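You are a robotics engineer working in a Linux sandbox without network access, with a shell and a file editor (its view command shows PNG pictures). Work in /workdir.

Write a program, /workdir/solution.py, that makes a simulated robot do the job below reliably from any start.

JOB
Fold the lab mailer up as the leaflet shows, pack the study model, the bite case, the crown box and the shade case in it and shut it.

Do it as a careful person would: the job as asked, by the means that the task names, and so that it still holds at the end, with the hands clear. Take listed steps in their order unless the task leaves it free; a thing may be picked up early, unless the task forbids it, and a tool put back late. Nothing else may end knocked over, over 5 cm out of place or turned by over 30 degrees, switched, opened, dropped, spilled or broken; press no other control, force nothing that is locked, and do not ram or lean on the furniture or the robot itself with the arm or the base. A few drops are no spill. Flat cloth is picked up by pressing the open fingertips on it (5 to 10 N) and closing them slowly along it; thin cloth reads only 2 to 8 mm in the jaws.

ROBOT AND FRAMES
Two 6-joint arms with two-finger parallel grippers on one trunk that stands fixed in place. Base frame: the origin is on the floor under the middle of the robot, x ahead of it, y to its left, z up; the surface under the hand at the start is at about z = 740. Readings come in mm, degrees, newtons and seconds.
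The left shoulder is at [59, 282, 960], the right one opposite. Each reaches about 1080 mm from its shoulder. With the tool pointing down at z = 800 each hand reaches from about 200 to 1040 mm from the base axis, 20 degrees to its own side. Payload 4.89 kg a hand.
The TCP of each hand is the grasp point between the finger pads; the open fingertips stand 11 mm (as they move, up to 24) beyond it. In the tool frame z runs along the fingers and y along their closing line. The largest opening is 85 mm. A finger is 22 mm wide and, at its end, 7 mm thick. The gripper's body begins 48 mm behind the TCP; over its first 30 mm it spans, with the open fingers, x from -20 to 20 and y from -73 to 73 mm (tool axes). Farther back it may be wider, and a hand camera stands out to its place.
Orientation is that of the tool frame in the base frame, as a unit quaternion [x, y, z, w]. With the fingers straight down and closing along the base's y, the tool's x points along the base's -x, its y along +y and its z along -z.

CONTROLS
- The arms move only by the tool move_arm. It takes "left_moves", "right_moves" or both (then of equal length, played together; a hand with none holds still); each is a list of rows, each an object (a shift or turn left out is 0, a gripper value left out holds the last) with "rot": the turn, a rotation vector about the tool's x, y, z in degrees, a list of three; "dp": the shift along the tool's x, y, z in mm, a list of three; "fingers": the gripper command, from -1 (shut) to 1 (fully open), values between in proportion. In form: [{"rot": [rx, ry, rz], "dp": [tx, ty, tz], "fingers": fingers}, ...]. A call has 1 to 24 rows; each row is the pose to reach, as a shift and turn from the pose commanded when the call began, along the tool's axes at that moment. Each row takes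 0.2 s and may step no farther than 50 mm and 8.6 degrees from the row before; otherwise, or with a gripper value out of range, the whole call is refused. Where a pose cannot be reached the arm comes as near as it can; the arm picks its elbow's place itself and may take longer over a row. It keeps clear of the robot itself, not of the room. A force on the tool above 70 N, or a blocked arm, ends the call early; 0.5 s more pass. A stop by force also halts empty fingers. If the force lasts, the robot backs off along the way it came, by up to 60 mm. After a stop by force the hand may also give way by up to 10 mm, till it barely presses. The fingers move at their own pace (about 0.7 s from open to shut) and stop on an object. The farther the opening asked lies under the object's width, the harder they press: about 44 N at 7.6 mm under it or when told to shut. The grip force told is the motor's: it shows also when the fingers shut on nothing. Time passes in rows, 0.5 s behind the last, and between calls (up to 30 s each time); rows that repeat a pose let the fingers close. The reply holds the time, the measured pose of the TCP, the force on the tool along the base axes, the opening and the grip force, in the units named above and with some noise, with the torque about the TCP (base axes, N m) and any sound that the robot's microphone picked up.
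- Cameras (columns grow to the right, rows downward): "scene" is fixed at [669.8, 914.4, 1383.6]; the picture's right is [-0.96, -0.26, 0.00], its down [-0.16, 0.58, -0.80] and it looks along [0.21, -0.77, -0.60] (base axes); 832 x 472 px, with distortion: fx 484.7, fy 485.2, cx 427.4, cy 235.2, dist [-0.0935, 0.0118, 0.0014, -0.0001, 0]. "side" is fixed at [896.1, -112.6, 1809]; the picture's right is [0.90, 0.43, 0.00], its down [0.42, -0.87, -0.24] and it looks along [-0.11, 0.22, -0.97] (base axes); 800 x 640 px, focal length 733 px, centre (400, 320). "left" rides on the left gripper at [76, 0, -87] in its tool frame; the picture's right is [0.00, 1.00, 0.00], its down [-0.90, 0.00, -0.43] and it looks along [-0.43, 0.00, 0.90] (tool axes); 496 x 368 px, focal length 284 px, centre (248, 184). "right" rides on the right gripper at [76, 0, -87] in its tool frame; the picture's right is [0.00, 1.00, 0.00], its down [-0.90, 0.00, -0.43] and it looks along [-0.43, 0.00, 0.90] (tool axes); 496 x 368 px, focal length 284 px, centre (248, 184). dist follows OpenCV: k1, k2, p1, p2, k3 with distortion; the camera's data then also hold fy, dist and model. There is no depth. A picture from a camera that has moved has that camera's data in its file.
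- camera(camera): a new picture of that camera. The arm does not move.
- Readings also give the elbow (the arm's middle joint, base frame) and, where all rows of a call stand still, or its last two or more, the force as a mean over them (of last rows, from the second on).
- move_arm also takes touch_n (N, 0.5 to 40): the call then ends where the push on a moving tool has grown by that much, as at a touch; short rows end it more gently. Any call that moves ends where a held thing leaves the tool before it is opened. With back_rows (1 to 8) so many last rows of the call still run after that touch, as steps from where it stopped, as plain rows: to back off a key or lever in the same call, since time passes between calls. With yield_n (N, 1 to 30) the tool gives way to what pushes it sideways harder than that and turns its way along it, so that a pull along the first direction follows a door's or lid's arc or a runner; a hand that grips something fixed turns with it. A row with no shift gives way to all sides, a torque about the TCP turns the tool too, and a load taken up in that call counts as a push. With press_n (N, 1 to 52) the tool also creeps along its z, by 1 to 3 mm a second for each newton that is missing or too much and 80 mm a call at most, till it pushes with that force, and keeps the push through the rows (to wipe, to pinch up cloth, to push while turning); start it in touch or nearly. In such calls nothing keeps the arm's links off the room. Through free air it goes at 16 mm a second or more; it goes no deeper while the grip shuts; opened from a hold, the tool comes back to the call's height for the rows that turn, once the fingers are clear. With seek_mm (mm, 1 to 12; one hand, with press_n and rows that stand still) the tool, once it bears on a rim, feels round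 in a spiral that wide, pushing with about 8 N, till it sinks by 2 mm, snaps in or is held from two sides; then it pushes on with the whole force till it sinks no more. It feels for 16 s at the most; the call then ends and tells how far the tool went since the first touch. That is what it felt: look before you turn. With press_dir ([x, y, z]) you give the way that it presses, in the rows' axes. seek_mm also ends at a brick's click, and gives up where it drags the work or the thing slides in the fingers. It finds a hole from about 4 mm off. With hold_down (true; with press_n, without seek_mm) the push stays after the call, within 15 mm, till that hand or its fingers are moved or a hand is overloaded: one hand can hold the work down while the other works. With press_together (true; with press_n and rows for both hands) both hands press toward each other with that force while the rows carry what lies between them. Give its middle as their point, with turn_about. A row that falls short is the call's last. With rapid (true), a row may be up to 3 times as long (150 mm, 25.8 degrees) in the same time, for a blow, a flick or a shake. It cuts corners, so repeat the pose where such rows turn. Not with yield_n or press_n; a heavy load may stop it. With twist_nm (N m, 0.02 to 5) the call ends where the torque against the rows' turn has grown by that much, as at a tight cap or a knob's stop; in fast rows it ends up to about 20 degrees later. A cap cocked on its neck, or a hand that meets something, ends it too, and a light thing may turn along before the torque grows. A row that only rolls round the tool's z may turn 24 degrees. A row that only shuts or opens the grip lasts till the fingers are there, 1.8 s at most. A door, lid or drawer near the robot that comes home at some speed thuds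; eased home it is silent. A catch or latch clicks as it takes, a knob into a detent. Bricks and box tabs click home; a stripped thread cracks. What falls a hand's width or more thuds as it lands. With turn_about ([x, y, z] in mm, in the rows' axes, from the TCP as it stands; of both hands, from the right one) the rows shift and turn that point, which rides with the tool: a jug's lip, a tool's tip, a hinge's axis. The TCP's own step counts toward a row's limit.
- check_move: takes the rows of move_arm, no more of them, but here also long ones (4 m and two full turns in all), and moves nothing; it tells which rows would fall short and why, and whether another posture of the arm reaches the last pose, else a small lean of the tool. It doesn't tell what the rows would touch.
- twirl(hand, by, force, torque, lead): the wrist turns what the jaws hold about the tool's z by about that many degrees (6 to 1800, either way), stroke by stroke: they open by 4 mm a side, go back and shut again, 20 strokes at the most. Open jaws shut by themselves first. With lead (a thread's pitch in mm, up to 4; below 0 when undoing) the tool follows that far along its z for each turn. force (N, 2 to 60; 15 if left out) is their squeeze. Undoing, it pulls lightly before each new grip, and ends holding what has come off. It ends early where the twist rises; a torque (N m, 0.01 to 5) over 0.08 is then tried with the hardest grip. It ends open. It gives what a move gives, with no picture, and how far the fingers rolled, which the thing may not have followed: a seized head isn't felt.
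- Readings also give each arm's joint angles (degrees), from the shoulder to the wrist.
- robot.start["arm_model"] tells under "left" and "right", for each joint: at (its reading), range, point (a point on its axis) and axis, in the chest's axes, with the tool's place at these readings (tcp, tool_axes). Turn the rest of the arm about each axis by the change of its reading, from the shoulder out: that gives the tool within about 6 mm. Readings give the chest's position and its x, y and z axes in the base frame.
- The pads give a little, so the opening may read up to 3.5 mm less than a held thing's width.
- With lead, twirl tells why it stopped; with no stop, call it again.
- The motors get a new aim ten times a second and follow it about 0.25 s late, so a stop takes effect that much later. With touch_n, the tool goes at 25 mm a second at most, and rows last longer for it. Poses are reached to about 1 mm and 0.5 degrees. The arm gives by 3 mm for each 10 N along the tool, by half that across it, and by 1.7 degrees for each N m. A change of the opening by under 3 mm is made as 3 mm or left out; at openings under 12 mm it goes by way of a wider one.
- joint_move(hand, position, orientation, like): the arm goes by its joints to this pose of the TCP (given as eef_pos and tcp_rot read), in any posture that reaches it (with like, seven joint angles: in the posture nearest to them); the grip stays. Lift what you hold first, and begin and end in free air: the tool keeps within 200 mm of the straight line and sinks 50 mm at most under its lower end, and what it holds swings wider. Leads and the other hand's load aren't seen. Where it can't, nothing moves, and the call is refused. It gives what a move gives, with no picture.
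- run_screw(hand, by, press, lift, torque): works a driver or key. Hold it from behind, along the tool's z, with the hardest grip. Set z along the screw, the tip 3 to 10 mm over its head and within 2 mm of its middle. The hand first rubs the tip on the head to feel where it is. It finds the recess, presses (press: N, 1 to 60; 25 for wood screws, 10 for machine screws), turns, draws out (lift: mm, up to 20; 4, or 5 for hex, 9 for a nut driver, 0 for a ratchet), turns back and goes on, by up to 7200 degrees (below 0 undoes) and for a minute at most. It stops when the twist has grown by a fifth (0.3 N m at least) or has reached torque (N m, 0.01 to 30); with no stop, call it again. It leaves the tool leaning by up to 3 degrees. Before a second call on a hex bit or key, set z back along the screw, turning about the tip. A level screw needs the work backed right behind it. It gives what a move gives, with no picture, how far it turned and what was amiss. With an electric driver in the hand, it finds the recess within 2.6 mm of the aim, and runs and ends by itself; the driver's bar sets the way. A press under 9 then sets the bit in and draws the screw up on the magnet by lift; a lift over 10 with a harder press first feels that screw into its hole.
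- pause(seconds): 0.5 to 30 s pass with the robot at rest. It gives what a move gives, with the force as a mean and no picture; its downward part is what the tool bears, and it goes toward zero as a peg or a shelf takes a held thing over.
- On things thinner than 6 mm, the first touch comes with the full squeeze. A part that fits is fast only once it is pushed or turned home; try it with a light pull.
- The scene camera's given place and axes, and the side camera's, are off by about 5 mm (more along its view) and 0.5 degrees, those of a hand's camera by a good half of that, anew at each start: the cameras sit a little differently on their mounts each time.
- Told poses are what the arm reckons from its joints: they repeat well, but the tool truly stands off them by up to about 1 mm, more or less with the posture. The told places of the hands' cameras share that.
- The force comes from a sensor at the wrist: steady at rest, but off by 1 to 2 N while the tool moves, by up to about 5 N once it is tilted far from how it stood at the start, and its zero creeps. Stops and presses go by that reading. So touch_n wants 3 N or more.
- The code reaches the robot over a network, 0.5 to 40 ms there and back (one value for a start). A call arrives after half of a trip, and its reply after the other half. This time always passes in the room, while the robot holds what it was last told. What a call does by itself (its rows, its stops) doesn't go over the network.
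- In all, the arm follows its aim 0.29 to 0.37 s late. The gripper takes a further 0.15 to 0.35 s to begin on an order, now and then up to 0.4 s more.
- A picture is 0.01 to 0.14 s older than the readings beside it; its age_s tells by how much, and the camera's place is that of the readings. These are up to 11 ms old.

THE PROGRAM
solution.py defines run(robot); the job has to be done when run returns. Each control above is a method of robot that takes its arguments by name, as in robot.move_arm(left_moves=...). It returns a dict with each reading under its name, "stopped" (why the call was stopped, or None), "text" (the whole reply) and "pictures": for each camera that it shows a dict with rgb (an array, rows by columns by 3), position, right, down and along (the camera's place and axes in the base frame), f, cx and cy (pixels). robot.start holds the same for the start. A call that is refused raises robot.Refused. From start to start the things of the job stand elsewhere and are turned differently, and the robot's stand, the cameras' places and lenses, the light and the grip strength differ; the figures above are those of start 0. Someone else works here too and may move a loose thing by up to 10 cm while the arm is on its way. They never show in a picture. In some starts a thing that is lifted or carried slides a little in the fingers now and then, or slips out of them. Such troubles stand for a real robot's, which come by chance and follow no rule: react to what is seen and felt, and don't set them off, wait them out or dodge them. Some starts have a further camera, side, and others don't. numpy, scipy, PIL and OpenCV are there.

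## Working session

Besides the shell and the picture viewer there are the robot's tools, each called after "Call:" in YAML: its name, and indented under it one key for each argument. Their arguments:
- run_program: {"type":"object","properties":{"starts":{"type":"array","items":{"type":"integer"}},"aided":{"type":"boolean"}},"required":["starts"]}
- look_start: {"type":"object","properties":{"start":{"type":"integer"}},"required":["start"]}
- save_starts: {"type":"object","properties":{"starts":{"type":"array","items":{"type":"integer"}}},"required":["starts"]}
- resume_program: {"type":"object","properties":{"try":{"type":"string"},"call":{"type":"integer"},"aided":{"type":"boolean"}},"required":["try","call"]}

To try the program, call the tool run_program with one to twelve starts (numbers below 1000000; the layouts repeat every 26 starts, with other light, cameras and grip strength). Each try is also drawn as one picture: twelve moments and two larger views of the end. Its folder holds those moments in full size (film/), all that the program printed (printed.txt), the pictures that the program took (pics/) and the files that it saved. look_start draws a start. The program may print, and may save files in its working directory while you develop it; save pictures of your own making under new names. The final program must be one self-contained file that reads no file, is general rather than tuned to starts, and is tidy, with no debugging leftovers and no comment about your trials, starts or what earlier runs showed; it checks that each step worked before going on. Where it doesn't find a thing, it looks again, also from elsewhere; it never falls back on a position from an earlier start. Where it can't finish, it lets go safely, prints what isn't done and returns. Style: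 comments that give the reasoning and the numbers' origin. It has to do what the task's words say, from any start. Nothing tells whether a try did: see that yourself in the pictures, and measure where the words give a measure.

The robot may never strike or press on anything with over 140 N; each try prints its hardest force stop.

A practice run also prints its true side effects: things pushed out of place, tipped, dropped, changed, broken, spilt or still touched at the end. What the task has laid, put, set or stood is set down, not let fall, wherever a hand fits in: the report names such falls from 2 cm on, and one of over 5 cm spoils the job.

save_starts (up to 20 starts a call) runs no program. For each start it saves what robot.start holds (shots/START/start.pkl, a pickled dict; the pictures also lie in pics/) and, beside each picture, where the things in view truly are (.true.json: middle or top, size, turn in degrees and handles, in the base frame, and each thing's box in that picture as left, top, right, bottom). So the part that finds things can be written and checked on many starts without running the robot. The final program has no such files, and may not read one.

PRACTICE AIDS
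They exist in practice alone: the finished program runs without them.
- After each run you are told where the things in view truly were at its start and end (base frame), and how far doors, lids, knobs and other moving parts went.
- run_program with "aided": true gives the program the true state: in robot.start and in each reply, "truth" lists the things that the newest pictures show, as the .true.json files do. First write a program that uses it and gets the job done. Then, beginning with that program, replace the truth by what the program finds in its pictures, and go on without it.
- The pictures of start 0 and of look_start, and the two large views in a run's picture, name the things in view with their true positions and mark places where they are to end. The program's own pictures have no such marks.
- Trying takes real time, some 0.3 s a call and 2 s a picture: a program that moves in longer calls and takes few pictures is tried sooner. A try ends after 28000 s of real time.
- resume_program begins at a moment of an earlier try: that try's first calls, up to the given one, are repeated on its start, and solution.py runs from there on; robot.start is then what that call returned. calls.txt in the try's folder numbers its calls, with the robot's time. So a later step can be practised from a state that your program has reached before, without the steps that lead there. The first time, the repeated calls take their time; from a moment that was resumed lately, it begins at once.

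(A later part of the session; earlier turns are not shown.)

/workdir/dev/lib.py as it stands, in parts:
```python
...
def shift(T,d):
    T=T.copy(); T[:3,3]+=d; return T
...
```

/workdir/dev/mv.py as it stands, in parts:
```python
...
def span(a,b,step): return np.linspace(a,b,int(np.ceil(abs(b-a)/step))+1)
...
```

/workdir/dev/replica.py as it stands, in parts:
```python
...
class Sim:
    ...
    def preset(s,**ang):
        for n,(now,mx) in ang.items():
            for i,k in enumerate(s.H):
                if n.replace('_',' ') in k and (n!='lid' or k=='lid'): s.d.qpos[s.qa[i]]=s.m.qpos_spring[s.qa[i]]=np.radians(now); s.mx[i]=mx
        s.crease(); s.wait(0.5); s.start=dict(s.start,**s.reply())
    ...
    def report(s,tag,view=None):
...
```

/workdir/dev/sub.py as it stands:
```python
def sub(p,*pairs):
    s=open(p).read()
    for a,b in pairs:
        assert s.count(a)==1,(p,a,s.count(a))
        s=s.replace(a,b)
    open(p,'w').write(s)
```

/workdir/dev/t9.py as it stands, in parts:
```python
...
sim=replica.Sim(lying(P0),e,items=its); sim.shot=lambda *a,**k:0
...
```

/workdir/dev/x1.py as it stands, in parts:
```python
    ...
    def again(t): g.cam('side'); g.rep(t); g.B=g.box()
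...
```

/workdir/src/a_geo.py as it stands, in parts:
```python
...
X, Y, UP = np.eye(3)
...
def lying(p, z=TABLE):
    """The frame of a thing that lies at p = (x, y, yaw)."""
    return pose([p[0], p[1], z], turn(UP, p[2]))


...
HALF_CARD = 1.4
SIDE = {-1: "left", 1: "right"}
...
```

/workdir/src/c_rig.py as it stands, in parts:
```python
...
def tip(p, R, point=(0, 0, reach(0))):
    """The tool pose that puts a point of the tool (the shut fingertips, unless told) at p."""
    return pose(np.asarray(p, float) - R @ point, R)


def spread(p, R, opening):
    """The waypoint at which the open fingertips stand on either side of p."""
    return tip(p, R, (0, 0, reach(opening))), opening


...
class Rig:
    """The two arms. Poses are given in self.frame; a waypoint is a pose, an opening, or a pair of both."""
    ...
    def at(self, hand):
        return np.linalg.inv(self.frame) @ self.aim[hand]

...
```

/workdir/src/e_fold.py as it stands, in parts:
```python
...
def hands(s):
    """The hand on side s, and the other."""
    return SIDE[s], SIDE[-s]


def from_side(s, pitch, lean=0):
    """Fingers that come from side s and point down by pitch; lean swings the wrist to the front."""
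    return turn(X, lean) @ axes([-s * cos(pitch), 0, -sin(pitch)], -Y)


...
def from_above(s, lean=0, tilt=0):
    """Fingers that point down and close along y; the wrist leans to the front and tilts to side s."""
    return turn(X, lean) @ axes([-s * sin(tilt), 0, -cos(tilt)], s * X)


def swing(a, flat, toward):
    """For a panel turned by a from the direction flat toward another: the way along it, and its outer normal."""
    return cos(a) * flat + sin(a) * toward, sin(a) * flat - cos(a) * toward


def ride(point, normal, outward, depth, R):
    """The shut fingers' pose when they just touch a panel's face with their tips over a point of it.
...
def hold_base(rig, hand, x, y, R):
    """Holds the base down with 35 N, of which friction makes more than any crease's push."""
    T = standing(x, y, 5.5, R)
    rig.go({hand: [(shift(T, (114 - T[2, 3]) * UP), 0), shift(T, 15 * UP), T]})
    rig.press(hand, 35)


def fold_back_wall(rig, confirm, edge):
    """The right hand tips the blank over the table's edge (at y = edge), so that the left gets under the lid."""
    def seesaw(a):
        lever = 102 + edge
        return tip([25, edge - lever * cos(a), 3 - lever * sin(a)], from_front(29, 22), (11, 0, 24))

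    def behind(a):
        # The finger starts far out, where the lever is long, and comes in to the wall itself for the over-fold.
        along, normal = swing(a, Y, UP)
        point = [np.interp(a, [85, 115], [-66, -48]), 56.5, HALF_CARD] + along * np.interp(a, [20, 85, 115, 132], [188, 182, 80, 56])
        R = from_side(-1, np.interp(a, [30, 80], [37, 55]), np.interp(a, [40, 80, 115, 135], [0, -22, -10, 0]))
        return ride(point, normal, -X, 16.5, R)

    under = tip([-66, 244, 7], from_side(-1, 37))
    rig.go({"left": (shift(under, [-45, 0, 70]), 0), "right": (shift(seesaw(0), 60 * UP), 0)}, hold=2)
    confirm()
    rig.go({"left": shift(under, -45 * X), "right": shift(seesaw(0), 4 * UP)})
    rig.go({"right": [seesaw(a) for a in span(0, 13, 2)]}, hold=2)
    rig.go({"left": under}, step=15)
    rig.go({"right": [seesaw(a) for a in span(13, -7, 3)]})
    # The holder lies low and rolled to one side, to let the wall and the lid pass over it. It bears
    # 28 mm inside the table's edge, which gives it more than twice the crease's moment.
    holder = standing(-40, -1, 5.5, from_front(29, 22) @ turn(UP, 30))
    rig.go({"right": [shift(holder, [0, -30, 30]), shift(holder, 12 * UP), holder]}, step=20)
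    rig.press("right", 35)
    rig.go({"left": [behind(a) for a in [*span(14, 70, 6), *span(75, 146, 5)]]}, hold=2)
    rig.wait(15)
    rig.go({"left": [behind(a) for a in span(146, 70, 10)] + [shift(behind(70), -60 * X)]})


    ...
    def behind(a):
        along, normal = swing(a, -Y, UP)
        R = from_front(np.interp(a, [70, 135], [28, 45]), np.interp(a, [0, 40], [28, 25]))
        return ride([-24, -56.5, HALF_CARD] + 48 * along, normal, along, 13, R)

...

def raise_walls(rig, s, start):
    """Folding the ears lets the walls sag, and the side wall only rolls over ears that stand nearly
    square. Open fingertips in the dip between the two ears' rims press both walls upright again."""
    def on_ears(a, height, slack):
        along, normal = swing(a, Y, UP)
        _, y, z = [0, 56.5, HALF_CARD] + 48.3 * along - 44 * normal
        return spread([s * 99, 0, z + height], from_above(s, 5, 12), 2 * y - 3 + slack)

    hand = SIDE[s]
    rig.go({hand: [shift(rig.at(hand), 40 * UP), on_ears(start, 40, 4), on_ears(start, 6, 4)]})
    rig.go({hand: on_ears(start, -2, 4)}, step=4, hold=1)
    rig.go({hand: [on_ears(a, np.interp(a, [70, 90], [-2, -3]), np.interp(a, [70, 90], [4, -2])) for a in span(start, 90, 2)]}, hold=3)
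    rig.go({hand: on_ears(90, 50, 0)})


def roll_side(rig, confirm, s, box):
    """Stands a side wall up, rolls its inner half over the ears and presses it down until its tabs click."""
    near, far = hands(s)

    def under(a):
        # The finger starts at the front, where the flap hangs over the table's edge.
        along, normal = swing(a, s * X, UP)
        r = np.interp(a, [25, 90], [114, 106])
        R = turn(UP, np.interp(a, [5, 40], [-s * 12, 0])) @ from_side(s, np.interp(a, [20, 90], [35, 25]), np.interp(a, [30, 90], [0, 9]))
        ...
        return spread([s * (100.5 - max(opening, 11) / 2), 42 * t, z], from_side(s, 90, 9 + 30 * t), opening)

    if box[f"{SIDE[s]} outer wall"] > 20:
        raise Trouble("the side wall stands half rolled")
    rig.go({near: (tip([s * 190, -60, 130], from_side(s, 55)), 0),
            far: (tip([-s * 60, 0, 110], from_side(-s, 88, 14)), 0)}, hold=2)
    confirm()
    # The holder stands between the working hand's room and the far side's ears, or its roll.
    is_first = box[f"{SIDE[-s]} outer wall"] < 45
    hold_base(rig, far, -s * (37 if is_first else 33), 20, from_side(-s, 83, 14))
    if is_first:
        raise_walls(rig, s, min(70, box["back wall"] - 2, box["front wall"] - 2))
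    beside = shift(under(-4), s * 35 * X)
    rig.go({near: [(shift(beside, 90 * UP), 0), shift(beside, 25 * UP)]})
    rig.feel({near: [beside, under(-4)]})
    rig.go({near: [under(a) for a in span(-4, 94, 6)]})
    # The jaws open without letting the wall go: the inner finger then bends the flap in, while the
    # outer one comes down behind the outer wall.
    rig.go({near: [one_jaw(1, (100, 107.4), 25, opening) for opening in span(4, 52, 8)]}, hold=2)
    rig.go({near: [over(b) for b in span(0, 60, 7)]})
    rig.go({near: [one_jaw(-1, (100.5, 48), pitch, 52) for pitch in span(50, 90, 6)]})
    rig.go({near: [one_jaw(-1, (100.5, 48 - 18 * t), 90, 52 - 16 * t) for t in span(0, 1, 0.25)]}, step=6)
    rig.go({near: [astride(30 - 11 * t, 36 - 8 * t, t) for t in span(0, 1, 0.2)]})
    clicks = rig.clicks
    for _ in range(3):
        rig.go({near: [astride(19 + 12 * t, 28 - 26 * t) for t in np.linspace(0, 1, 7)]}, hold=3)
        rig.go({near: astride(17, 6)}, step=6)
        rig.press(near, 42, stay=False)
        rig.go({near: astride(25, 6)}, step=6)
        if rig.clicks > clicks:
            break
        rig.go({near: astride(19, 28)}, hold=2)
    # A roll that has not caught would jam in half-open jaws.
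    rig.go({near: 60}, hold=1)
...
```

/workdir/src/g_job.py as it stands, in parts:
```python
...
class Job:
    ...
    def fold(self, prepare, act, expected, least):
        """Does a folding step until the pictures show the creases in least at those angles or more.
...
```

```bash
cd /workdir && for d in 042_start104 042_start107 042_start108; do grep "raise_walls\|survey.*LBE" runs/$d/trace.txt | sed 's/tcp.*//' | cut -c1-170; done; sed -n 1,400p dev/replica.py | grep -n "def \|WARN" | head -30; grep -n "def preset" -A12 dev/replica.py; grep -n "def shot" -A12 dev/replica.py
```

```text
[141] t=299 survey:1307  [589. 260. -90.] BW=75 FW=77 LBE=93 LFE=92 RBE=92 RFE=91 | F [-0.1  0.5 -0.2] [-0.1  0.3  0.3] w 85.3 0.0 21.3 
* [142] survey x1 q=0.96 [588.8 260.6 -89.8] err [-0.2  0.6  0.2] BW=75/75 FW=77/77 LBE=93/93 LFE=93/92
[149] t=312 raise_walls:994  [589. 260. -90.] BW=75 FW=77 LBE=93 LFE=92 RBE=92 RFE=91 | F [0.3 0.1 0.3] [-7.4 -8.9 36.2] w 64.9 0.0 16.1 
[150] t=313 raise_walls:995  [589. 260. -90.] BW=75 FW=81 LBE=93 LFE=92 RBE=92 RFE=91 | F [0.5 0.  3.5] [-6.8 -8.7 35.7] w 65.5 0.0 16.0 
[151] t=319 raise_walls:996  [589. 260. -90.] BW=83 FW=92 LBE=93 LFE=92 RBE=92 RFE=91 | F [-0.2  0.2  4.7] [-6.9 -8.4 36. ] w 19.5 0.0 15.6 
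[152] t=320 raise_walls:997  [589. 260. -90.] BW=82 FW=84 LBE=93 LFE=92 RBE=92 RFE=91 | F [-0.5  0.   0.1] [-6.6 -8.6 35.5] w 22.5 0.0 16.2 
[171] t=364 survey:1307  [591. 261. -91.] BW=88 FW=88 LBE=90 LFE=90 LIW=91 LOW=90 LWT=89 RBE=92 RFE=91 | F [0.5 1.1 0.2] [-0.1  0.7  0.3] w 84.8 0.0 21.0 
[197] t=416 survey:1307  [593. 261. -89.] BW=89 FW=89 LBE=90 LFE=90 LIW=91 LOW=90 LWT=89 RBE=90 RFE=90 RIW=94 ROW=90 RWT=85 | F [-0.2  0.7 -0.2] [-0.2  0.2  0.3] w 84.8 6
[211] t=439 survey:1307  [660. 175. -90.] BW=89 FW=90 LBE=90 LFE=90 LIW=91 LOW=90 LWT=89 RBE=90 RFE=90 RIW=94 ROW=90 RWT=85 | F [ 0.3  0.3 -0.3] [-0.2  0.  -0.1] w 84.8 3
[238] t=482 survey:1307  [660. 175. -90.] BW=89 FW=90 LBE=90 LFE=90 LIW=91 LOW=90 LWT=89 RBE=90 RFE=90 RIW=94 ROW=90 RWT=85 | F [0.2 0.2 0. ] [-0.3 -0.2 -0.3] w 84.8 85.3
[268] t=528 survey:1307  [660. 175. -90.] BW=89 FW=90 LBE=90 LFE=90 LIW=91 LOW=90 LWT=89 RBE=90 RFE=90 RIW=94 ROW=90 RWT=85 | F [0.2 0.7 0.4] [-0.3  0.1  0. ] w 84.8 85.3
[298] t=572 survey:1307  [660. 175. -90.] BW=89 FW=90 LBE=90 LFE=90 LIW=91 LOW=90 LWT=89 RBE=90 RFE=90 RIW=94 ROW=90 RWT=85 | F [-0.1  0.2 -0.2] [-0.2  0.3 -0.2] w 84.8 8
[328] t=614 survey:1307  [660. 175. -90.] BW=89 FW=90 LBE=90 LFE=90 LIW=91 LOW=90 LWT=89 RBE=90 RFE=90 RIW=94 ROW=90 RWT=85 | F [-0.2  0.1  0.1] [ 0.   0.1 -0.4] w 84.8 8
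[354] t=679 survey:1307  [663. 175. -90.] BW=90 FW=90 LBE=90 LFE=90 LIW=91 LLW=103 LOW=90 LWT=89 RBE=90 RFE=90 RIW=94 RLW=104 ROW=90 RWT=85 TF=52 | F [0.  0.3 0. ] [0.2 0
[376] t=732 survey:1307  [663. 175. -90.] BW=91 FW=89 LBE=90 LFE=90 LIW=91 LLW=102 LOW=90 LWT=88 lid=91 RBE=90 RFE=90 RIW=94 RLW=103 ROW=90 RWT=85 TF=88 | F [-0.2  0.3 -0
[128] t=274 survey:1307  [591. 260. -90.] BW=74 FW=78 LBE=94 LFE=91 RBE=94 RFE=90 | F [-0.4  0.   0. ] [0.9 0.9 0.6] w 85.0 0.0 35.3 
* [129] survey x1 q=0.96 [590.7 260.9 -90.1] err [-0.3  0.9 -0.1] BW=75/74 FW=77/78 LBE=96/94 LFE=92/91
[136] t=287 raise_walls:994  [591. 260. -90.] BW=74 FW=78 LBE=94 LFE=91 RBE=94 RFE=90 | F [-0.3  0.   0.8] [-6.  -8.1 34.7] w 64.7 0.0 33.6 
[137] t=288 raise_walls:995  [591. 260. -90.] BW=74 FW=82 LBE=94 LFE=90 RBE=94 RFE=90 | F [-0.1 -0.3  3.7] [-5.7 -8.2 34.2] w 65.1 0.0 34.1 
[138] t=292 raise_walls:996  [591. 260. -90.] BW=77 FW=92 LBE=94 LFE=91 RBE=94 RFE=90 | F [ 1.  -0.3  3.8] [-5.8 -7.8 34.1] w 20.3 0.0 34.0 
[139] t=294 raise_walls:997  [591. 260. -90.] BW=77 FW=84 LBE=94 LFE=91 RBE=94 RFE=90 | F [-0.3 -0.1  0. ] [-5.7 -7.7 34.1] w 23.0 0.0 33.9 
[163] t=345 survey:1307  [592. 260. -91.] BW=88 FW=88 LBE=90 LFE=90 LIW=95 LOW=90 LWT=84 RBE=94 RFE=90 | F [-0.4  0.  -0.5] [-0.2 -0.4 -0.3] w 85.0 0.0 35.0 
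[190] t=399 survey:1307  [594. 260. -90.] BW=89 FW=88 LBE=90 LFE=90 LIW=95 LOW=90 LWT=84 RBE=90 RFE=90 RIW=86 ROW=90 RWT=93 | F [ 0.5  0.2 -0.1] [ 1.1 -0.3 -0.1] w 85.0 6
[204] t=424 survey:1307  [665. 173. -90.] BW=90 FW=91 LBE=90 LFE=90 LIW=95 LOW=90 LWT=84 RBE=90 RFE=90 RIW=86 ROW=90 RWT=93 | F [ 0.6  0.1 -0.5] [0.8 0.1 0.1] w 85.0 35.9
[218] t=446 survey:1307  [665. 173. -90.] BW=90 FW=91 LBE=90 LFE=90 LIW=95 LOW=90 LWT=84 RBE=90 RFE=90 RIW=86 ROW=90 RWT=93 | F [-0.5 -0.2  0.2] [-0.2  1.  -0.2] w 85.0 8
[247] t=490 survey:1307  [665. 173. -90.] BW=90 FW=91 LBE=90 LFE=90 LIW=95 LOW=90 LWT=84 RBE=90 RFE=90 RIW=86 ROW=90 RWT=93 | F [-0.2 -0.2  0. ] [ 0.8  0.5 -0.1] w 85.0 8
[277] t=535 survey:1307  [665. 173. -90.] BW=90 FW=91 LBE=90 LFE=90 LIW=95 LOW=90 LWT=84 RBE=90 RFE=90 RIW=86 ROW=90 RWT=93 | F [ 0.  -0.3  0.3] [0.3 1.1 0.8] w 85.0 85.0
[307] t=578 survey:1307  [665. 173. -90.] BW=90 FW=91 LBE=90 LFE=90 LIW=95 LOW=90 LWT=84 RBE=90 RFE=90 RIW=86 ROW=90 RWT=93 | F [ 0.  -0.2  0.8] [-0.2  0.5  0.2] w 85.0 8
[337] t=622 survey:1307  [665. 173. -90.] BW=90 FW=91 LBE=90 LFE=90 LIW=95 LOW=90 LWT=84 RBE=90 RFE=90 RIW=86 ROW=90 RWT=93 | F [0.4 0.  0.4] [0.  0.6 0.8] w 85.0 85.0 0.
[363] t=681 survey:1307  [665. 171. -91.] BW=90 FW=91 LBE=90 LFE=90 LIW=95 LLW=99 LOW=90 LWT=84 RBE=90 RFE=90 RIW=86 RLW=104 ROW=90 RWT=93 TF=53 | F [0.2 0.5 0.3] [ 1.   
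[386] t=736 survey:1307  [665. 171. -91.] BW=91 FW=89 LBE=90 LFE=90 LIW=95 LLW=99 LOW=90 LWT=84 lid=91 RBE=90 RFE=90 RIW=85 RLW=103 ROW=90 RWT=95 TF=88 | F [0.2 0.4 0.3] 
[143] t=315 survey:1307  [590. 260. -90.] BW=75 FW=78 LBE=94 LFE=91 RBE=95 RFE=91 | F [ 0.3  0.  -0.2] [0.4 0.4 0.1] w 85.2 0.0 34.0 
* [144] survey x1 q=0.97 [589.7 260.8 -90.2] err [-0.3  0.8 -0.2] BW=75/75 FW=78/78 LBE=95/94 LFE=92/91
[151] t=328 raise_walls:994  [590. 260. -90.] BW=75 FW=78 LBE=94 LFE=91 RBE=95 RFE=91 | F [ 0.2  0.  -0.1] [-6.1 -6.6 35.3] w 64.7 0.0 31.8 
[152] t=330 raise_walls:995  [590. 260. -90.] BW=75 FW=81 LBE=94 LFE=90 RBE=95 RFE=91 | F [ 0.4 -0.3  2.9] [-6.5 -6.9 35.4] w 64.7 0.0 32.2 
[153] t=334 raise_walls:996  [590. 260. -90.] BW=78 FW=92 LBE=94 LFE=90 RBE=95 RFE=91 | F [-1.2  1.2  6.9] [-5.8 -6.8 35.2] w 19.6 0.0 31.8 
[154] t=335 raise_walls:997  [590. 260. -90.] BW=76 FW=85 LBE=94 LFE=91 RBE=95 RFE=91 | F [-0.3  0.2 -0.6] [-5.6 -6.6 34.8] w 22.8 0.0 31.6 
[182] t=393 survey:1307  [593. 262. -91.] BW=88 FW=88 LBE=90 LFE=90 LIW=95 LOW=90 LWT=85 RBE=95 RFE=90 | F [ 0.5 -0.1 -0.4] [-0.8  0.7  0.2] w 85.2 0.0 33.5 
[208] t=445 survey:1307  [594. 262. -90.] BW=89 FW=89 LBE=90 LFE=90 LIW=95 LOW=90 LWT=85 RBE=90 RFE=90 RIW=94 ROW=90 RWT=85 | F [ 0.2  0.1 -0.8] [-0.5 -0.2  0. ] w 85.2 6
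[222] t=469 survey:1307  [660. 176. -90.] BW=89 FW=90 LBE=90 LFE=90 LIW=95 LOW=90 LWT=85 RBE=90 RFE=90 RIW=94 ROW=90 RWT=85 | F [ 0.3  0.  -0.2] [-0.7  0.4  0.2] w 85.2 3
[249] t=512 survey:1307  [660. 176. -90.] BW=89 FW=90 LBE=90 LFE=90 LIW=95 LOW=90 LWT=85 RBE=90 RFE=90 RIW=94 ROW=90 RWT=85 | F [ 0.2 -0.4 -0.4] [-0.6 -1.1  0.6] w 85.2 8
[279] t=557 survey:1307  [660. 176. -90.] BW=89 FW=90 LBE=90 LFE=90 LIW=95 LOW=90 LWT=85 RBE=90 RFE=90 RIW=94 ROW=90 RWT=85 | F [ 0.2  0.  -0.6] [-0.3 -0.6  0.2] w 85.2 8
[309] t=600 survey:1307  [660. 176. -90.] BW=89 FW=90 LBE=90 LFE=90 LIW=95 LOW=90 LWT=85 RBE=90 RFE=90 RIW=94 ROW=90 RWT=85 | F [ 0.  -0.5 -0.4] [-0.1 -0.9  0.2] w 85.2 8
[339] t=644 survey:1307  [660. 176. -90.] BW=89 FW=90 LBE=90 LFE=90 LIW=95 LOW=90 LWT=85 RBE=90 RFE=90 RIW=94 ROW=90 RWT=85 | F [ 0.  -0.4 -0.5] [-0.4 -0.4  0.7] w 85.2 8
[365] t=712 survey:1307  [665. 175. -90.] BW=90 FW=90 LBE=90 LFE=90 LIW=95 LLW=103 LOW=90 LWT=84 RBE=90 RFE=90 RIW=94 RLW=104 ROW=90 RWT=85 TF=54 | F [ 0.2 -0.3 -0.6] [-0
[388] t=768 survey:1307  [665. 175. -90.] BW=91 FW=89 LBE=90 LFE=90 LIW=95 LLW=102 LOW=90 LWT=84 lid=91 RBE=90 RFE=90 RIW=89 RLW=103 ROW=90 RWT=90 TF=88 | F [-0.1  0.1 -0
7:def rect(x0,x1,y0,y1): return [(x0,y0),(x1,y0),(x1,y1),(x0,y1)]
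8:def panels():
26:def prism(yz,xr): return [(x,y,z) for y,z in yz for x in xr]
27:def bar(a,b,r,xr):
29:def build(B,edge,items):
31:    def geom(name,v,o=(0,0,0),extra=''):
36:    def body(n):
69:def wq(w):  # link angle for an opening
71:def segdist(a,b,c,d):
74:def capsules(h,q):
81:    def __init__(s,B,edge=590,items={},fat=0.96,start=S):
90:    def place(s,h,T,w,q=None):
96:    def preset(s,**ang):
101:    def aim(s,h,T):
103:    def crease(s):
114:    def frame(s,n): b=s.d.body(n); return pose(b.xpos*1000,b.xmat.reshape(3,3))
115:    def local(s,n,p): return (np.linalg.inv(s.frame('base'))@s.frame(n)@np.r_[np.array(p)-[*PAN[n][1],0],1])[:3]
116:    def forces(s):
126:    def tick(s):
130:    def wait(s,t):
132:    def note(s,k,v,lim):
134:    def reach(s,h,T):
140:    def clear(s):
149:    def move_arm(s,left_moves=None,right_moves=None,touch_n=None,press_n=None,press_dir=None,hold_down=False,**kw):
180:    def pause(s,seconds): s.wait(seconds); return s.reply()
181:    def camera(s,camera): s.n+=1; r=s.reply(); r['pictures']={camera:None}; return r
182:    def reply(s,stop=None):
193:    def report(s,tag,view=None):
199:        if s.warn: print('     WARN:',', '.join(f'{k} {v:.0f}' for k,v in s.warn.items()))
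202:    def shot(s,tag,az=-60,el=25,dist=520,at=(0,20,60),W=400,H=320):
96:    def preset(s,**ang):
97-        for n,(now,mx) in ang.items():
98-            for i,k in enumerate(s.H):
99-                if n.replace('_',' ') in k and (n!='lid' or k=='lid'): s.d.qpos[s.qa[i]]=s.m.qpos_spring[s.qa[i]]=np.radians(now); s.mx[i]=mx
100-        s.crease(); s.wait(0.5); s.start=dict(s.start,**s.reply())
101-    def aim(s,h,T):
102-        i=int(h=='right'); s.d.mocap_pos[i]=T[:3,3]/1000; mujoco.mju_mat2Quat(s.d.mocap_quat[i],T[:3,:3].ravel().copy())
103-    def crease(s):
104-        th=s.d.qpos[s.qa]; s.rho*=np.exp(-np.maximum(0,np.degrees(np.abs(th))-s.mx)/4); s.mx=np.maximum(s.mx,np.degrees(np.abs(th)))
105-        D=np.radians(np.clip(4.7+0.44*s.mx,12,78)*(1-s.rho))
106-        s.rho+=(0.135-s.rho)*.01/3.5*(np.abs(th-s.m.qpos_spring[s.qa])>.8*D)
107-        s.m.qpos_spring[s.qa]=np.clip(s.m.qpos_spring[s.qa],th-D,th+D); s.m.jnt_stiffness[s.j]=s.My*np.interp(s.mx,[25,55],[1.5,1])/D
108-        for n in('left','right'):
202:    def shot(s,tag,az=-60,el=25,dist=520,at=(0,20,60),W=400,H=320):
203-        Bx=s.frame('base'); yaw=np.degrees(np.arctan2(Bx[1,0],Bx[0,0])); c=Bx[:3,3]+rz(yaw)@at
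204-        u=rz(yaw+az)@[np.cos(np.radians(el)),0,np.sin(np.radians(el))]; eye=c+dist*u
205-        R=axes(-u,y=[0,0,-1]); X,Y=np.meshgrid(np.arange(W)-W/2,np.arange(H)-H/2)
206-        V=np.stack([X,Y,0*X+1.25*W],-1).reshape(-1,3); V=(V/np.linalg.norm(V,axis=1)[:,None])@R.T
207-        gid=np.zeros(W*H,np.int32); D=np.zeros(W*H); N=np.zeros(W*H*3)
208-        N=N.reshape(-1,3); e=eye/1000
209-        for i in range(W*H): mujoco.mj_ray(s.m,s.d,e,V[i],None,1,-1,gid[i:i+1],N[i])
210-        col=np.array([(230,150,90) if g==0 else (90,120,240) if g==1 else (150,140,120) if n=='table' else (130,230,130) if 'ear' in n else (120,230,250) if 'wing' in n or 'tuck' in n else (240,170,240) if 'inner' in n or n in s.items else (245,245,245) for g,n in zip(s.gh,s.gn)]+[(60,60,60)])
211-        im=(col[gid]*(0.55+0.45*np.abs(N.reshape(-1,3)@unit([-.5,.3,.8])))[:,None]).reshape(H,W,3).astype('u1'); G=gid.reshape(H,W)
212-        im[(G!=np.roll(G,1,0))|(G!=np.roll(G,1,1))]//=2
213-        cv2.putText(im,tag,(4,14),0,.5,(255,255,255),1); s.frames.append(im)
214-    def film(s,cols=4,out='/workdir/v/sim.png'):
```

```bash
cd /workdir && python - <<'EOF'
exec(open('dev/sub.py').read())
s=open('src/e_fold.py').read()
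a=s.index('    def behind(a):\n        # The finger starts far out'); b=s.index('    under = tip([-66, 244, 7]')
s=s[:a]+s[b:]
s=s.replace('def fold_back_wall(','''def behind_back_wall(a):
    """The left finger starts far out on the lid, where the lever is long, and comes in to the wall for the over-fold."""
    along, normal = swing(a, Y, UP)
    x, lever = np.interp(a, [85, 115], [-66, -48]), np.interp(a, [20, 85, 115, 132], [188, 182, 80, 56])
    R = from_side(-1, np.interp(a, [30, 80], [37, 55]), np.interp(a, [40, 80, 115, 135], [0, -22, -10, 0]))
    return ride([x, 56.5, HALF_CARD] + lever * along, normal, -X, 16.5, R)


def fold_back_wall(''')
open('src/e_fold.py','w').write(s)
sub('src/e_fold.py',
('[behind(a) for a in [*span(14, 70, 6)','[behind_back_wall(a) for a in [*span(14, 70, 6)'),
('[behind(a) for a in span(146, 70, 10)] + [shift(behind(70), -60 * X)]','[behind_back_wall(a) for a in span(146, 70, 10)] + [shift(behind_back_wall(70), -60 * X)]'),
('for _ in range(3):\n        rig.go({near: [astride','for _ in range(5):\n        rig.go({near: [astride'),
('''    is_first = box[f"{SIDE[-s]} outer wall"] < 45
    hold_base(rig, far, -s * (37 if is_first else 33), 20, from_side(-s, 83, 14))
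    if is_first:
        raise_walls(rig, s, min(''','''    hold_base(rig, far, 2 - s * 35, 20, from_side(-s, 83, 14))
    if near == "left":
        raise_walls(rig, min('''))
s=open('src/e_fold.py').read()
a=s.index('def raise_walls('); b=s.index('def roll_side(')
s=s[:a]+'''def raise_walls(rig, start):
    """Folding the ears lets the walls sag, and the first side wall only rolls over ears that stand within
    9 degrees of square. Open fingertips in the dip between the left ears' rims press both walls up again.
    The back one, which carries the lid, also needs a push from behind."""
    def on_ears(a, height, slack):
        along, normal = swing(a, Y, UP)
        _, y, z = [0, 56.5, HALF_CARD] + 48.3 * along - 44 * normal
        return spread([-99, 0, z + height], from_above(-1, 5, 12), 2 * y - 3 + slack)

    rig.go({"left": [shift(rig.at("left"), 40 * UP), on_ears(start, 40, 4), on_ears(start, 6, 4)]})
    rig.go({"left": on_ears(start, -2, 4)}, step=4, hold=1)
    rig.go({"left": [on_ears(a, np.interp(a, [70, 90], [-2, -3]), np.interp(a, [70, 90], [4, -2]))
                     for a in span(start, 90, 2)]}, hold=3)
    round_wing = [(tip([-195, -10, 130], from_side(-1, 55)), 0), shift(behind_back_wall(start - 6), -130 * X)]
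    rig.go({"left": [on_ears(90, 50, 0), shift(on_ears(90, 70, 0)[0], -95 * X), *round_wing]})
    rig.go({"left": [behind_back_wall(a) for a in span(start - 6, 94, 3)]}, hold=3)
    rig.go({"left": [behind_back_wall(a) for a in span(94, start - 6, 8)] + round_wing[::-1]})


'''+s[b:]
open('src/e_fold.py','w').write(s)
EOF
sed -e '/^sim.preset/,$d' dev/t9.py > /tmp/t.py; cat >> /tmp/t.py <<'EOF'
sim.preset(front_wall=(77,142),back_wall=(75,142),ear=(93,162))
rig=Rig(sim); rig.frame=lying(P0); s=-1; near,far=hands(s)
rig.go({near: (tip([s * 190, -60, 130], from_side(s, 55)), 0), far: (tip([-s * 60, 0, 110], from_side(-s, 88, 14)), 0)}, hold=2)
hold_base(rig, far, 2 - s * 35, 20, from_side(-s, 83, 14))
_g=Rig.go
def go(s,*a,**k): r=_g(s,*a,**k); sim.report('go'); return r
Rig.go=go
raise_walls(rig,70)
EOF
python /tmp/t.py 562 2>&1 | cut -c1-150 | tail -9; python /tmp/t.py 625 2>&1 | grep WARN
```

```text
     touch: R pad > base 41, L pad > L front ear 17
== go t=13 [578.6 259.9 741.3] yaw -89.9 FW=91/142 BW=84/142 LFE=93/162 LBE=92/162 RFE=93/162 RBE=93/162
     touch: R pad > base 37, L pad > L front ear 18, L pad > L back ear 8
== go t=18 [578.9 259.8 741.4] yaw -90.0 FW=77/142 BW=73/142 LFE=93/162 LBE=93/162 RFE=93/162 RBE=93/162
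     touch: R pad > base 40, L pad > L front ear 10, L pad > L back ear 8
== go t=22 [577.9 259.7 741.4] yaw -89.3 FW=77/142 BW=91/142 lid=4/5 LFE=93/162 LBE=93/162 RFE=93/162 RBE=93/162
     touch: R pad > base 41, L pad > tuck flap 1, L pad > lid 4, R housing > lid 6
== go t=25 [578.3 259.7 741.4] yaw -89.3 FW=77/142 BW=73/142 lid=-0/5 LFE=93/162 LBE=93/162 RFE=93/162 RBE=93/162
     touch: R pad > base 39, L pad > lid 5, R housing > lid 7, L pad > tuck flap 1
```

```bash
cd /workdir && ls && wc -l src/* && cat mk.sh && cat src/e_fold.py
```

```text
__pycache__
dev
geo0.py
mk.sh
mont.py
pics
runs
shots
solution.py
src
start0
v
  221 src/a_geo.py
  372 src/b_see.py
  144 src/c_rig.py
  115 src/d_slide.py
  315 src/e_fold.py
   82 src/f_grip.py
  269 src/g_job.py
 1518 total
#!/bin/bash
cd /workdir; (cat src/*.py; for f in "$@"; do cat dev/$f.py; done) > solution.py; python -m py_compile solution.py


# ------------------------------------------------------------------- folding
# All of this is in the box frame. A crease springs back to 0.6 of the angle it was held at for a
# while (0.53 after a brief fold), so each panel is taken far past the place where it is to stand.

# Corners of the shut fingers, seen from their tips: 22 by 9 mm at the end, with a thicker backing
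# from 6.5 mm on and the links from 38 mm on.
FINGERS = np.array([(i * x, j * y, -back) for back in range(46) for i in (1, -1) for j in (1, -1)
                    for x, y in ((11, 4.4), (7.5, np.interp(back, [0, 6.5, 8.5], [4.4, 10, 12])), (17, 13))
                    if x < 17 or back >= 38])


def hands(s):
    """The hand on side s, and the other."""
    return SIDE[s], SIDE[-s]


def from_side(s, pitch, lean=0):
    """Fingers that come from side s and point down by pitch; lean swings the wrist to the front."""
    return turn(X, lean) @ axes([-s * cos(pitch), 0, -sin(pitch)], -Y)


def from_front(pitch, yaw):
    """Fingers that come from the front and the right, with the camera hanging below the table's edge."""
    return turn(UP, yaw) @ axes([0, cos(pitch), -sin(pitch)], -UP)


def from_above(s, lean=0, tilt=0):
    """Fingers that point down and close along y; the wrist leans to the front and tilts to side s."""
    return turn(X, lean) @ axes([-s * sin(tilt), 0, -cos(tilt)], s * X)


def swing(a, flat, toward):
    """For a panel turned by a from the direction flat toward another: the way along it, and its outer normal."""
    return cos(a) * flat + sin(a) * toward, sin(a) * flat - cos(a) * toward


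def ride(point, normal, outward, depth, R):
    """The shut fingers' pose when they just touch a panel's face with their tips over a point of it.

    The panel ends depth beyond that point in the direction outward, so only that much of them counts.
    """
    corners = FINGERS @ R.T
    corners = corners[corners @ outward <= depth]
    return tip(point + normal * (HALF_CARD - (corners @ normal).min()), R)


def standing(x, y, z, R):
    """The shut fingers' pose with their tips over (x, y) and their lowest corner at z."""
    return tip([x, y, z - (FINGERS @ R[2]).min()], R)


def hold_base(rig, hand, x, y, R):
    """Holds the base down with 35 N, of which friction makes more than any crease's push."""
    T = standing(x, y, 5.5, R)
    rig.go({hand: [(shift(T, (114 - T[2, 3]) * UP), 0), shift(T, 15 * UP), T]})
    rig.press(hand, 35)


def behind_back_wall(a):
    """The left finger starts far out on the lid, where the lever is long, and comes in to the wall for the over-fold."""
    along, normal = swing(a, Y, UP)
    x, lever = np.interp(a, [85, 115], [-66, -48]), np.interp(a, [20, 85, 115, 132], [188, 182, 80, 56])
    R = from_side(-1, np.interp(a, [30, 80], [37, 55]), np.interp(a, [40, 80, 115, 135], [0, -22, -10, 0]))
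    return ride([x, 56.5, HALF_CARD] + lever * along, normal, -X, 16.5, R)


def fold_back_wall(rig, confirm, edge):
    """The right hand tips the blank over the table's edge (at y = edge), so that the left gets under the lid."""
    def seesaw(a):
        lever = 102 + edge
        return tip([25, edge - lever * cos(a), 3 - lever * sin(a)], from_front(29, 22), (11, 0, 24))

    under = tip([-66, 244, 7], from_side(-1, 37))
    rig.go({"left": (shift(under, [-45, 0, 70]), 0), "right": (shift(seesaw(0), 60 * UP), 0)}, hold=2)
    confirm()
    rig.go({"left": shift(under, -45 * X), "right": shift(seesaw(0), 4 * UP)})
    rig.go({"right": [seesaw(a) for a in span(0, 13, 2)]}, hold=2)
    rig.go({"left": under}, step=15)
    rig.go({"right": [seesaw(a) for a in span(13, -7, 3)]})
    # The holder lies low and rolled to one side, to let the wall and the lid pass over it. It bears
    # 28 mm inside the table's edge, which gives it more than twice the crease's moment.
    holder = standing(-40, -1, 5.5, from_front(29, 22) @ turn(UP, 30))
    rig.go({"right": [shift(holder, [0, -30, 30]), shift(holder, 12 * UP), holder]}, step=20)
    rig.press("right", 35)
    rig.go({"left": [behind_back_wall(a) for a in [*span(14, 70, 6), *span(75, 146, 5)]]}, hold=2)
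    rig.wait(15)
    rig.go({"left": [behind_back_wall(a) for a in span(146, 70, 10)] + [shift(behind_back_wall(70), -60 * X)]})


def fold_front_wall(rig, confirm):
    def behind(a):
        along, normal = swing(a, -Y, UP)
        R = from_front(np.interp(a, [70, 135], [28, 45]), np.interp(a, [0, 40], [28, 25]))
        return ride([-24, -56.5, HALF_CARD] + 48 * along, normal, along, 13, R)

    before = shift(behind(-5), [18, -26, 0])
    rig.go({"left": (tip([-126, -80, 170], from_side(-1, 55)), 0), "right": (shift(before, 70 * UP), 0)}, hold=2)
    confirm()
    hold_base(rig, "left", 14, 12, from_side(-1, 44))
    rig.go({"right": shift(before, 25 * UP)})
    rig.feel({"right": [before, behind(-5)]})
    rig.go({"right": [behind(a) for a in span(-5, 149, 7)]}, hold=2)
    rig.wait(15)
    rig.go({"right": [behind(a) for a in span(149, 70, 12)] + [shift(behind(70), [0, -30, 40])]})


def fold_ear(rig, s, t):
    """Folds the ear on side s of the back (t = 1) or front (t = -1) wall right over, against the wall's inside."""
    upward, outside = swing(85, t * Y, UP)

    def behind(a):
        along, normal = swing(a, s * X, -outside)
        r = np.interp(a, [60, 90, 130], [42, 38, 42])
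        lean = np.interp(a, [0, 90, 170], [-15, 12, 26] if t > 0 else [15, 0, -24])
        R = from_side(s, np.interp(a, [40, 100, 170], [47, 56, 72]), lean)
        T = ride([s * 95, t * 56.5, HALF_CARD] + r * along + 13 * upward, normal, along, 53.5 - r, R)
        return shift(T, UP * max(0, standing(0, 0, 7, R)[2, 3] - T[2, 3]))

    hand, start = SIDE[s], shift(behind(0), t * 26 * Y)
    rig.go({hand: [shift(start, [s * 45, 0, 45]), shift(start, [s * 28, 0, 8]), start]})
    rig.go({hand: [behind(a) for a in [*span(0, 90, 9), *span(98, 168 if t > 0 else 163, 8)]]}, hold=3)
    rig.wait(2)
    rig.go({hand: [behind(a) for a in span(160, 70, 14)] + [shift(behind(70), [s * 40, 0, 50])]})


def fold_ears(rig, confirm, s):
    near, far = hands(s)
    rig.go({near: (tip([s * 190, -60, 130], from_side(s, 55)), 0),
            far: (tip([-s * 60, -20, 110], from_side(-s, 88, 10)), 0)}, hold=2)
    confirm()
    hold_base(rig, far, -s * 35, 5, from_side(-s, 82, 10))
    fold_ear(rig, s, 1)
    fold_ear(rig, s, -1)


def raise_walls(rig, start):
    """Folding the ears lets the walls sag, and the first side wall only rolls over ears that stand within
    9 degrees of square. Open fingertips in the dip between the left ears' rims press both walls up again.
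    The back one, which carries the lid, also needs a push from behind."""
    def on_ears(a, height, slack):
        along, normal = swing(a, Y, UP)
        _, y, z = [0, 56.5, HALF_CARD] + 48.3 * along - 44 * normal
        return spread([-99, 0, z + height], from_above(-1, 5, 12), 2 * y - 3 + slack)

    rig.go({"left": [shift(rig.at("left"), 40 * UP), on_ears(start, 40, 4), on_ears(start, 6, 4)]})
    rig.go({"left": on_ears(start, -2, 4)}, step=4, hold=1)
    rig.go({"left": [on_ears(a, np.interp(a, [70, 90], [-2, -3]), np.interp(a, [70, 90], [4, -2]))
                     for a in span(start, 90, 2)]}, hold=3)
    round_wing = [(tip([-195, -10, 130], from_side(-1, 55)), 0), shift(behind_back_wall(start - 6), -130 * X)]
    rig.go({"left": [on_ears(90, 50, 0), shift(on_ears(90, 70, 0)[0], -95 * X), *round_wing]})
    rig.go({"left": [behind_back_wall(a) for a in span(start - 6, 94, 3)]}, hold=3)
    rig.go({"left": [behind_back_wall(a) for a in span(94, start - 6, 8)] + round_wing[::-1]})


def roll_side(rig, confirm, s, box):
    """Stands a side wall up, rolls its inner half over the ears and presses it down until its tabs click."""
    near, far = hands(s)

    def under(a):
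        # The finger starts at the front, where the flap hangs over the table's edge.
        along, normal = swing(a, s * X, UP)
        r = np.interp(a, [25, 90], [114, 106])
        R = turn(UP, np.interp(a, [5, 40], [-s * 12, 0])) @ from_side(s, np.interp(a, [20, 90], [35, 25]), np.interp(a, [30, 90], [0, 9]))
        return ride([s * 98.3, np.interp(a, [15, 70], [-44, 0]), HALF_CARD] + r * along, normal, along, 127 - r, R)

    def one_jaw(which, point, pitch, opening):
        """The waypoint with the tip of the inner (which = 1) or outer (-1) finger at (x, z) = point."""
        return tip([s * point[0], 0, point[1]], from_side(s, pitch, 9), (0, which * s * opening / 2, reach(opening))), opening

    def over(b):
        along, normal = swing(b, UP, -X)
        return one_jaw(1, ([98.3, 0, 62.4] + 45 * along + 3 * normal)[::2], np.interp(b, [0, 60], [25, 48]), 52)

    def astride(z, opening, t=1):
        """The outer finger stays behind the outer wall. At t = 1 the hand leans so far that its palm meets the roll's top."""
        return spread([s * (100.5 - max(opening, 11) / 2), 42 * t, z], from_side(s, 90, 9 + 30 * t), opening)

    if box[f"{SIDE[s]} outer wall"] > 20:
        raise Trouble("the side wall stands half rolled")
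    rig.go({near: (tip([s * 190, -60, 130], from_side(s, 55)), 0),
            far: (tip([-s * 60, 0, 110], from_side(-s, 88, 14)), 0)}, hold=2)
    confirm()
    # The holder stands between the working hand's room and the far side's ears, or its roll.
    hold_base(rig, far, 2 - s * 35, 20, from_side(-s, 83, 14))
    if near == "left":
        raise_walls(rig, min(70, box["back wall"] - 2, box["front wall"] - 2))
    beside = shift(under(-4), s * 35 * X)
    rig.go({near: [(shift(beside, 90 * UP), 0), shift(beside, 25 * UP)]})
    rig.feel({near: [beside, under(-4)]})
    rig.go({near: [under(a) for a in span(-4, 94, 6)]})
    # The jaws open without letting the wall go: the inner finger then bends the flap in, while the
    # outer one comes down behind the outer wall.
    rig.go({near: [one_jaw(1, (100, 107.4), 25, opening) for opening in span(4, 52, 8)]}, hold=2)
    rig.go({near: [over(b) for b in span(0, 60, 7)]})
    rig.go({near: [one_jaw(-1, (100.5, 48), pitch, 52) for pitch in span(50, 90, 6)]})
    rig.go({near: [one_jaw(-1, (100.5, 48 - 18 * t), 90, 52 - 16 * t) for t in span(0, 1, 0.25)]}, step=6)
    rig.go({near: [astride(30 - 11 * t, 36 - 8 * t, t) for t in span(0, 1, 0.2)]})
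    clicks = rig.clicks
    for _ in range(5):
        rig.go({near: [astride(19 + 12 * t, 28 - 26 * t) for t in np.linspace(0, 1, 7)]}, hold=3)
        rig.go({near: astride(17, 6)}, step=6)
        rig.press(near, 42, stay=False)
        rig.go({near: astride(25, 6)}, step=6)
        if rig.clicks > clicks:
            break
        rig.go({near: astride(19, 28)}, hold=2)
    # A roll that has not caught would jam in half-open jaws.
    rig.go({near: 60}, hold=1)
    rig.go({near: shift(rig.at(near), 70 * UP)})
    if rig.clicks == clicks:
        raise Trouble("the side wall's tabs have not caught")


LID_CREASE, LID = np.array([0, 56.5, 62.3]), 109.6


def on_lid(a, along):
    """A point on the outside of the lid when it has shut by a."""
    way, normal = swing(a, UP, -Y)
    return LID_CREASE + along * way + HALF_CARD * normal


def on_tuck(a, t, along):
    """A point on the outside of the tuck flap, which is bent by t."""
    way, normal = swing(a + t, UP, -Y)
    return LID_CREASE + LID * swing(a, UP, -Y)[0] + along * way + HALF_CARD * normal


def fold_wing(rig, s):
    """Sweeps a wing in with the back finger of the open jaws and pinches it flat on the lid. Returns the way out."""
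    def front_jaw(x, y, opening):
        return spread([s * x, y + opening / 2, 128], from_above(s, 0, 76), opening)

    def behind(a):
        r = np.interp(a, [60, 120], [38, 42])
        return front_jaw(87 + r * cos(a) + HALF_CARD * sin(a), 56.5 - r * sin(a) + np.interp(a, [0, 50, 90, 120], [13.4, 6, 2, -1]), 54)

    hand = SIDE[s]
    rig.go({hand: [front_jaw(200, -30, 54), front_jaw(200, 85, 54), front_jaw(125, 85, 54)]})
    rig.go({hand: [behind(a) for a in span(-5, 124, 8)]})
    rig.go({hand: [front_jaw(62, 22 + 31 * t, 54 - 48 * t) for t in span(0, 1, 0.2)] + [0]}, hold=3)
    return [front_jaw(x, 22, 62) for x in (62, 120, 180)]


def fold_lid_flaps(rig, confirm, box):
    """Wings and tuck flap. One hand always pinches the lid, since the box is too light to stand a push up there."""
    R = from_above(-1)

    def behind(t):
        return spread(on_tuck(0, t, 40) + [20, -25, 0], R, 50)

    y = 56.5 - 28 * sin(box["tuck flap"])
    rig.go({"left": [spread([-130, 0, 270], R, 70), spread([20, y, 270], R, 70)],
            "right": spread([200, -40, 170], from_above(1, 0, 50), 54)}, hold=2)
    confirm()
    rig.go({"left": [tip([20, y, 185], R), tip([20, 56.5, 160], R)]})
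    rig.go({"left": 0}, hold=2)
    if not rig.holds("left"):
        raise Trouble("the lid is not between the fingers")
    right_out = fold_wing(rig, 1)
    rig.go({"left": 50}, hold=1)
    rig.go({"left": spread([20, 56.5, 212], R, 50)})
    rig.go({"left": [behind(t) for t in span(0, 108, 9)]}, hold=2)
    rig.go({"left": [behind(t) for t in span(108, 48, 20)]
            + [spread([20, -10, 260], R, 50), spread([-200, -30, 240], from_above(-1, 0, 40), 54)]})
    left_out = fold_wing(rig, -1)
    rig.wait(2)
    rig.go({"left": 62, "right": 62}, hold=2)
    rig.go({"left": left_out, "right": right_out})


def shut_lid(rig, confirm):
    """The right hand holds the box down by its side wall. The left bends the lid's crease once, then
    spans lid and tuck flap, squeezes the flap in behind the front wall and presses the lid home."""
    def on_roll(x, z):
        return tip([x, -14, z], axes([-cos(19), 0, -sin(19)], UP), (-11, 0, reach(48))), 48

    def push(a):
        along, normal = swing(a, UP, -Y)
        return ride(LID_CREASE + 92 * along, normal, along, 19, from_above(-1))

    def span_both(a, t, on_flap, on_top, slack=0):
        """Front finger on the flap and back finger on the lid, each that far from the crease between them."""
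        back = on_lid(a, LID - on_top)
        across = back - on_tuck(a, t, on_flap)
        opening = np.linalg.norm(across) + slack
        return spread(back - unit(across) * opening / 2, from_above(-1, np.degrees(np.arctan2(across[2], across[1]))), opening)

    def back_jaw(a):
        R = from_above(-1, np.interp(a, [68, 86], [18, 6]))
        return spread(on_lid(a, np.interp(a, [68, 86], [70, 80])) - 31 * R[:, 1] * np.sign(R[1, 1]), R, 62)

    rig.go({"right": spread([175, 10, 150], from_side(1, 25), 48),
            "left": spread([-180, 20, 260], from_above(-1, 0, 30), 0)}, hold=2)
    confirm()
    rig.go({"right": [on_roll(150, 110), on_roll(95.5, 85), on_roll(95.5, 67)],
            "left": spread([0, 90, 240], from_above(-1), 0)})
    rig.press("right", 25)
    rig.go({"left": [push(a) for a in span(-10, 62, 6)]}, hold=2)
    rig.go({"left": [push(a) for a in span(62, 26, 12)] + [spread([0, 0, 190], from_above(-1), 64)]})
    # The flap must be bent before the lid passes 55 degrees, or its end lands on the front wall.
    # It lags 12 degrees behind the fingertips, which are aimed further by as much.
    squeeze = [span_both(38 + 15 * k, 60 + 63 * k, 40, 16 + 20 * k) for k in span(0, 1, 0.1)]
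    rig.go({"left": [(shift(squeeze[0][0], 25 * UP), squeeze[0][1]), squeeze[0]]}, step=12)
    rig.go({"left": squeeze}, hold=2)
    rig.go({"left": [span_both(a, 123, np.interp(a, [55, 68], [40, 28]), np.interp(a, [55, 65], [36, 40]))
                     for a in span(53, 68, 2)]}, hold=1)
    rig.go({"left": span_both(68, 123, 28, 40, 22)}, hold=1)
    rig.go({"left": [back_jaw(a) for a in span(70, 87, 3)]}, hold=1)
    rig.press("left", 12, stay=False)
    rig.wait(10)
    rig.go({"left": shift(rig.at("left"), 40 * UP)}, step=6)
    rig.go({"right": shift(rig.at("right"), [60, 0, 60]), "left": shift(rig.at("left"), [-100, 0, 100])})
```

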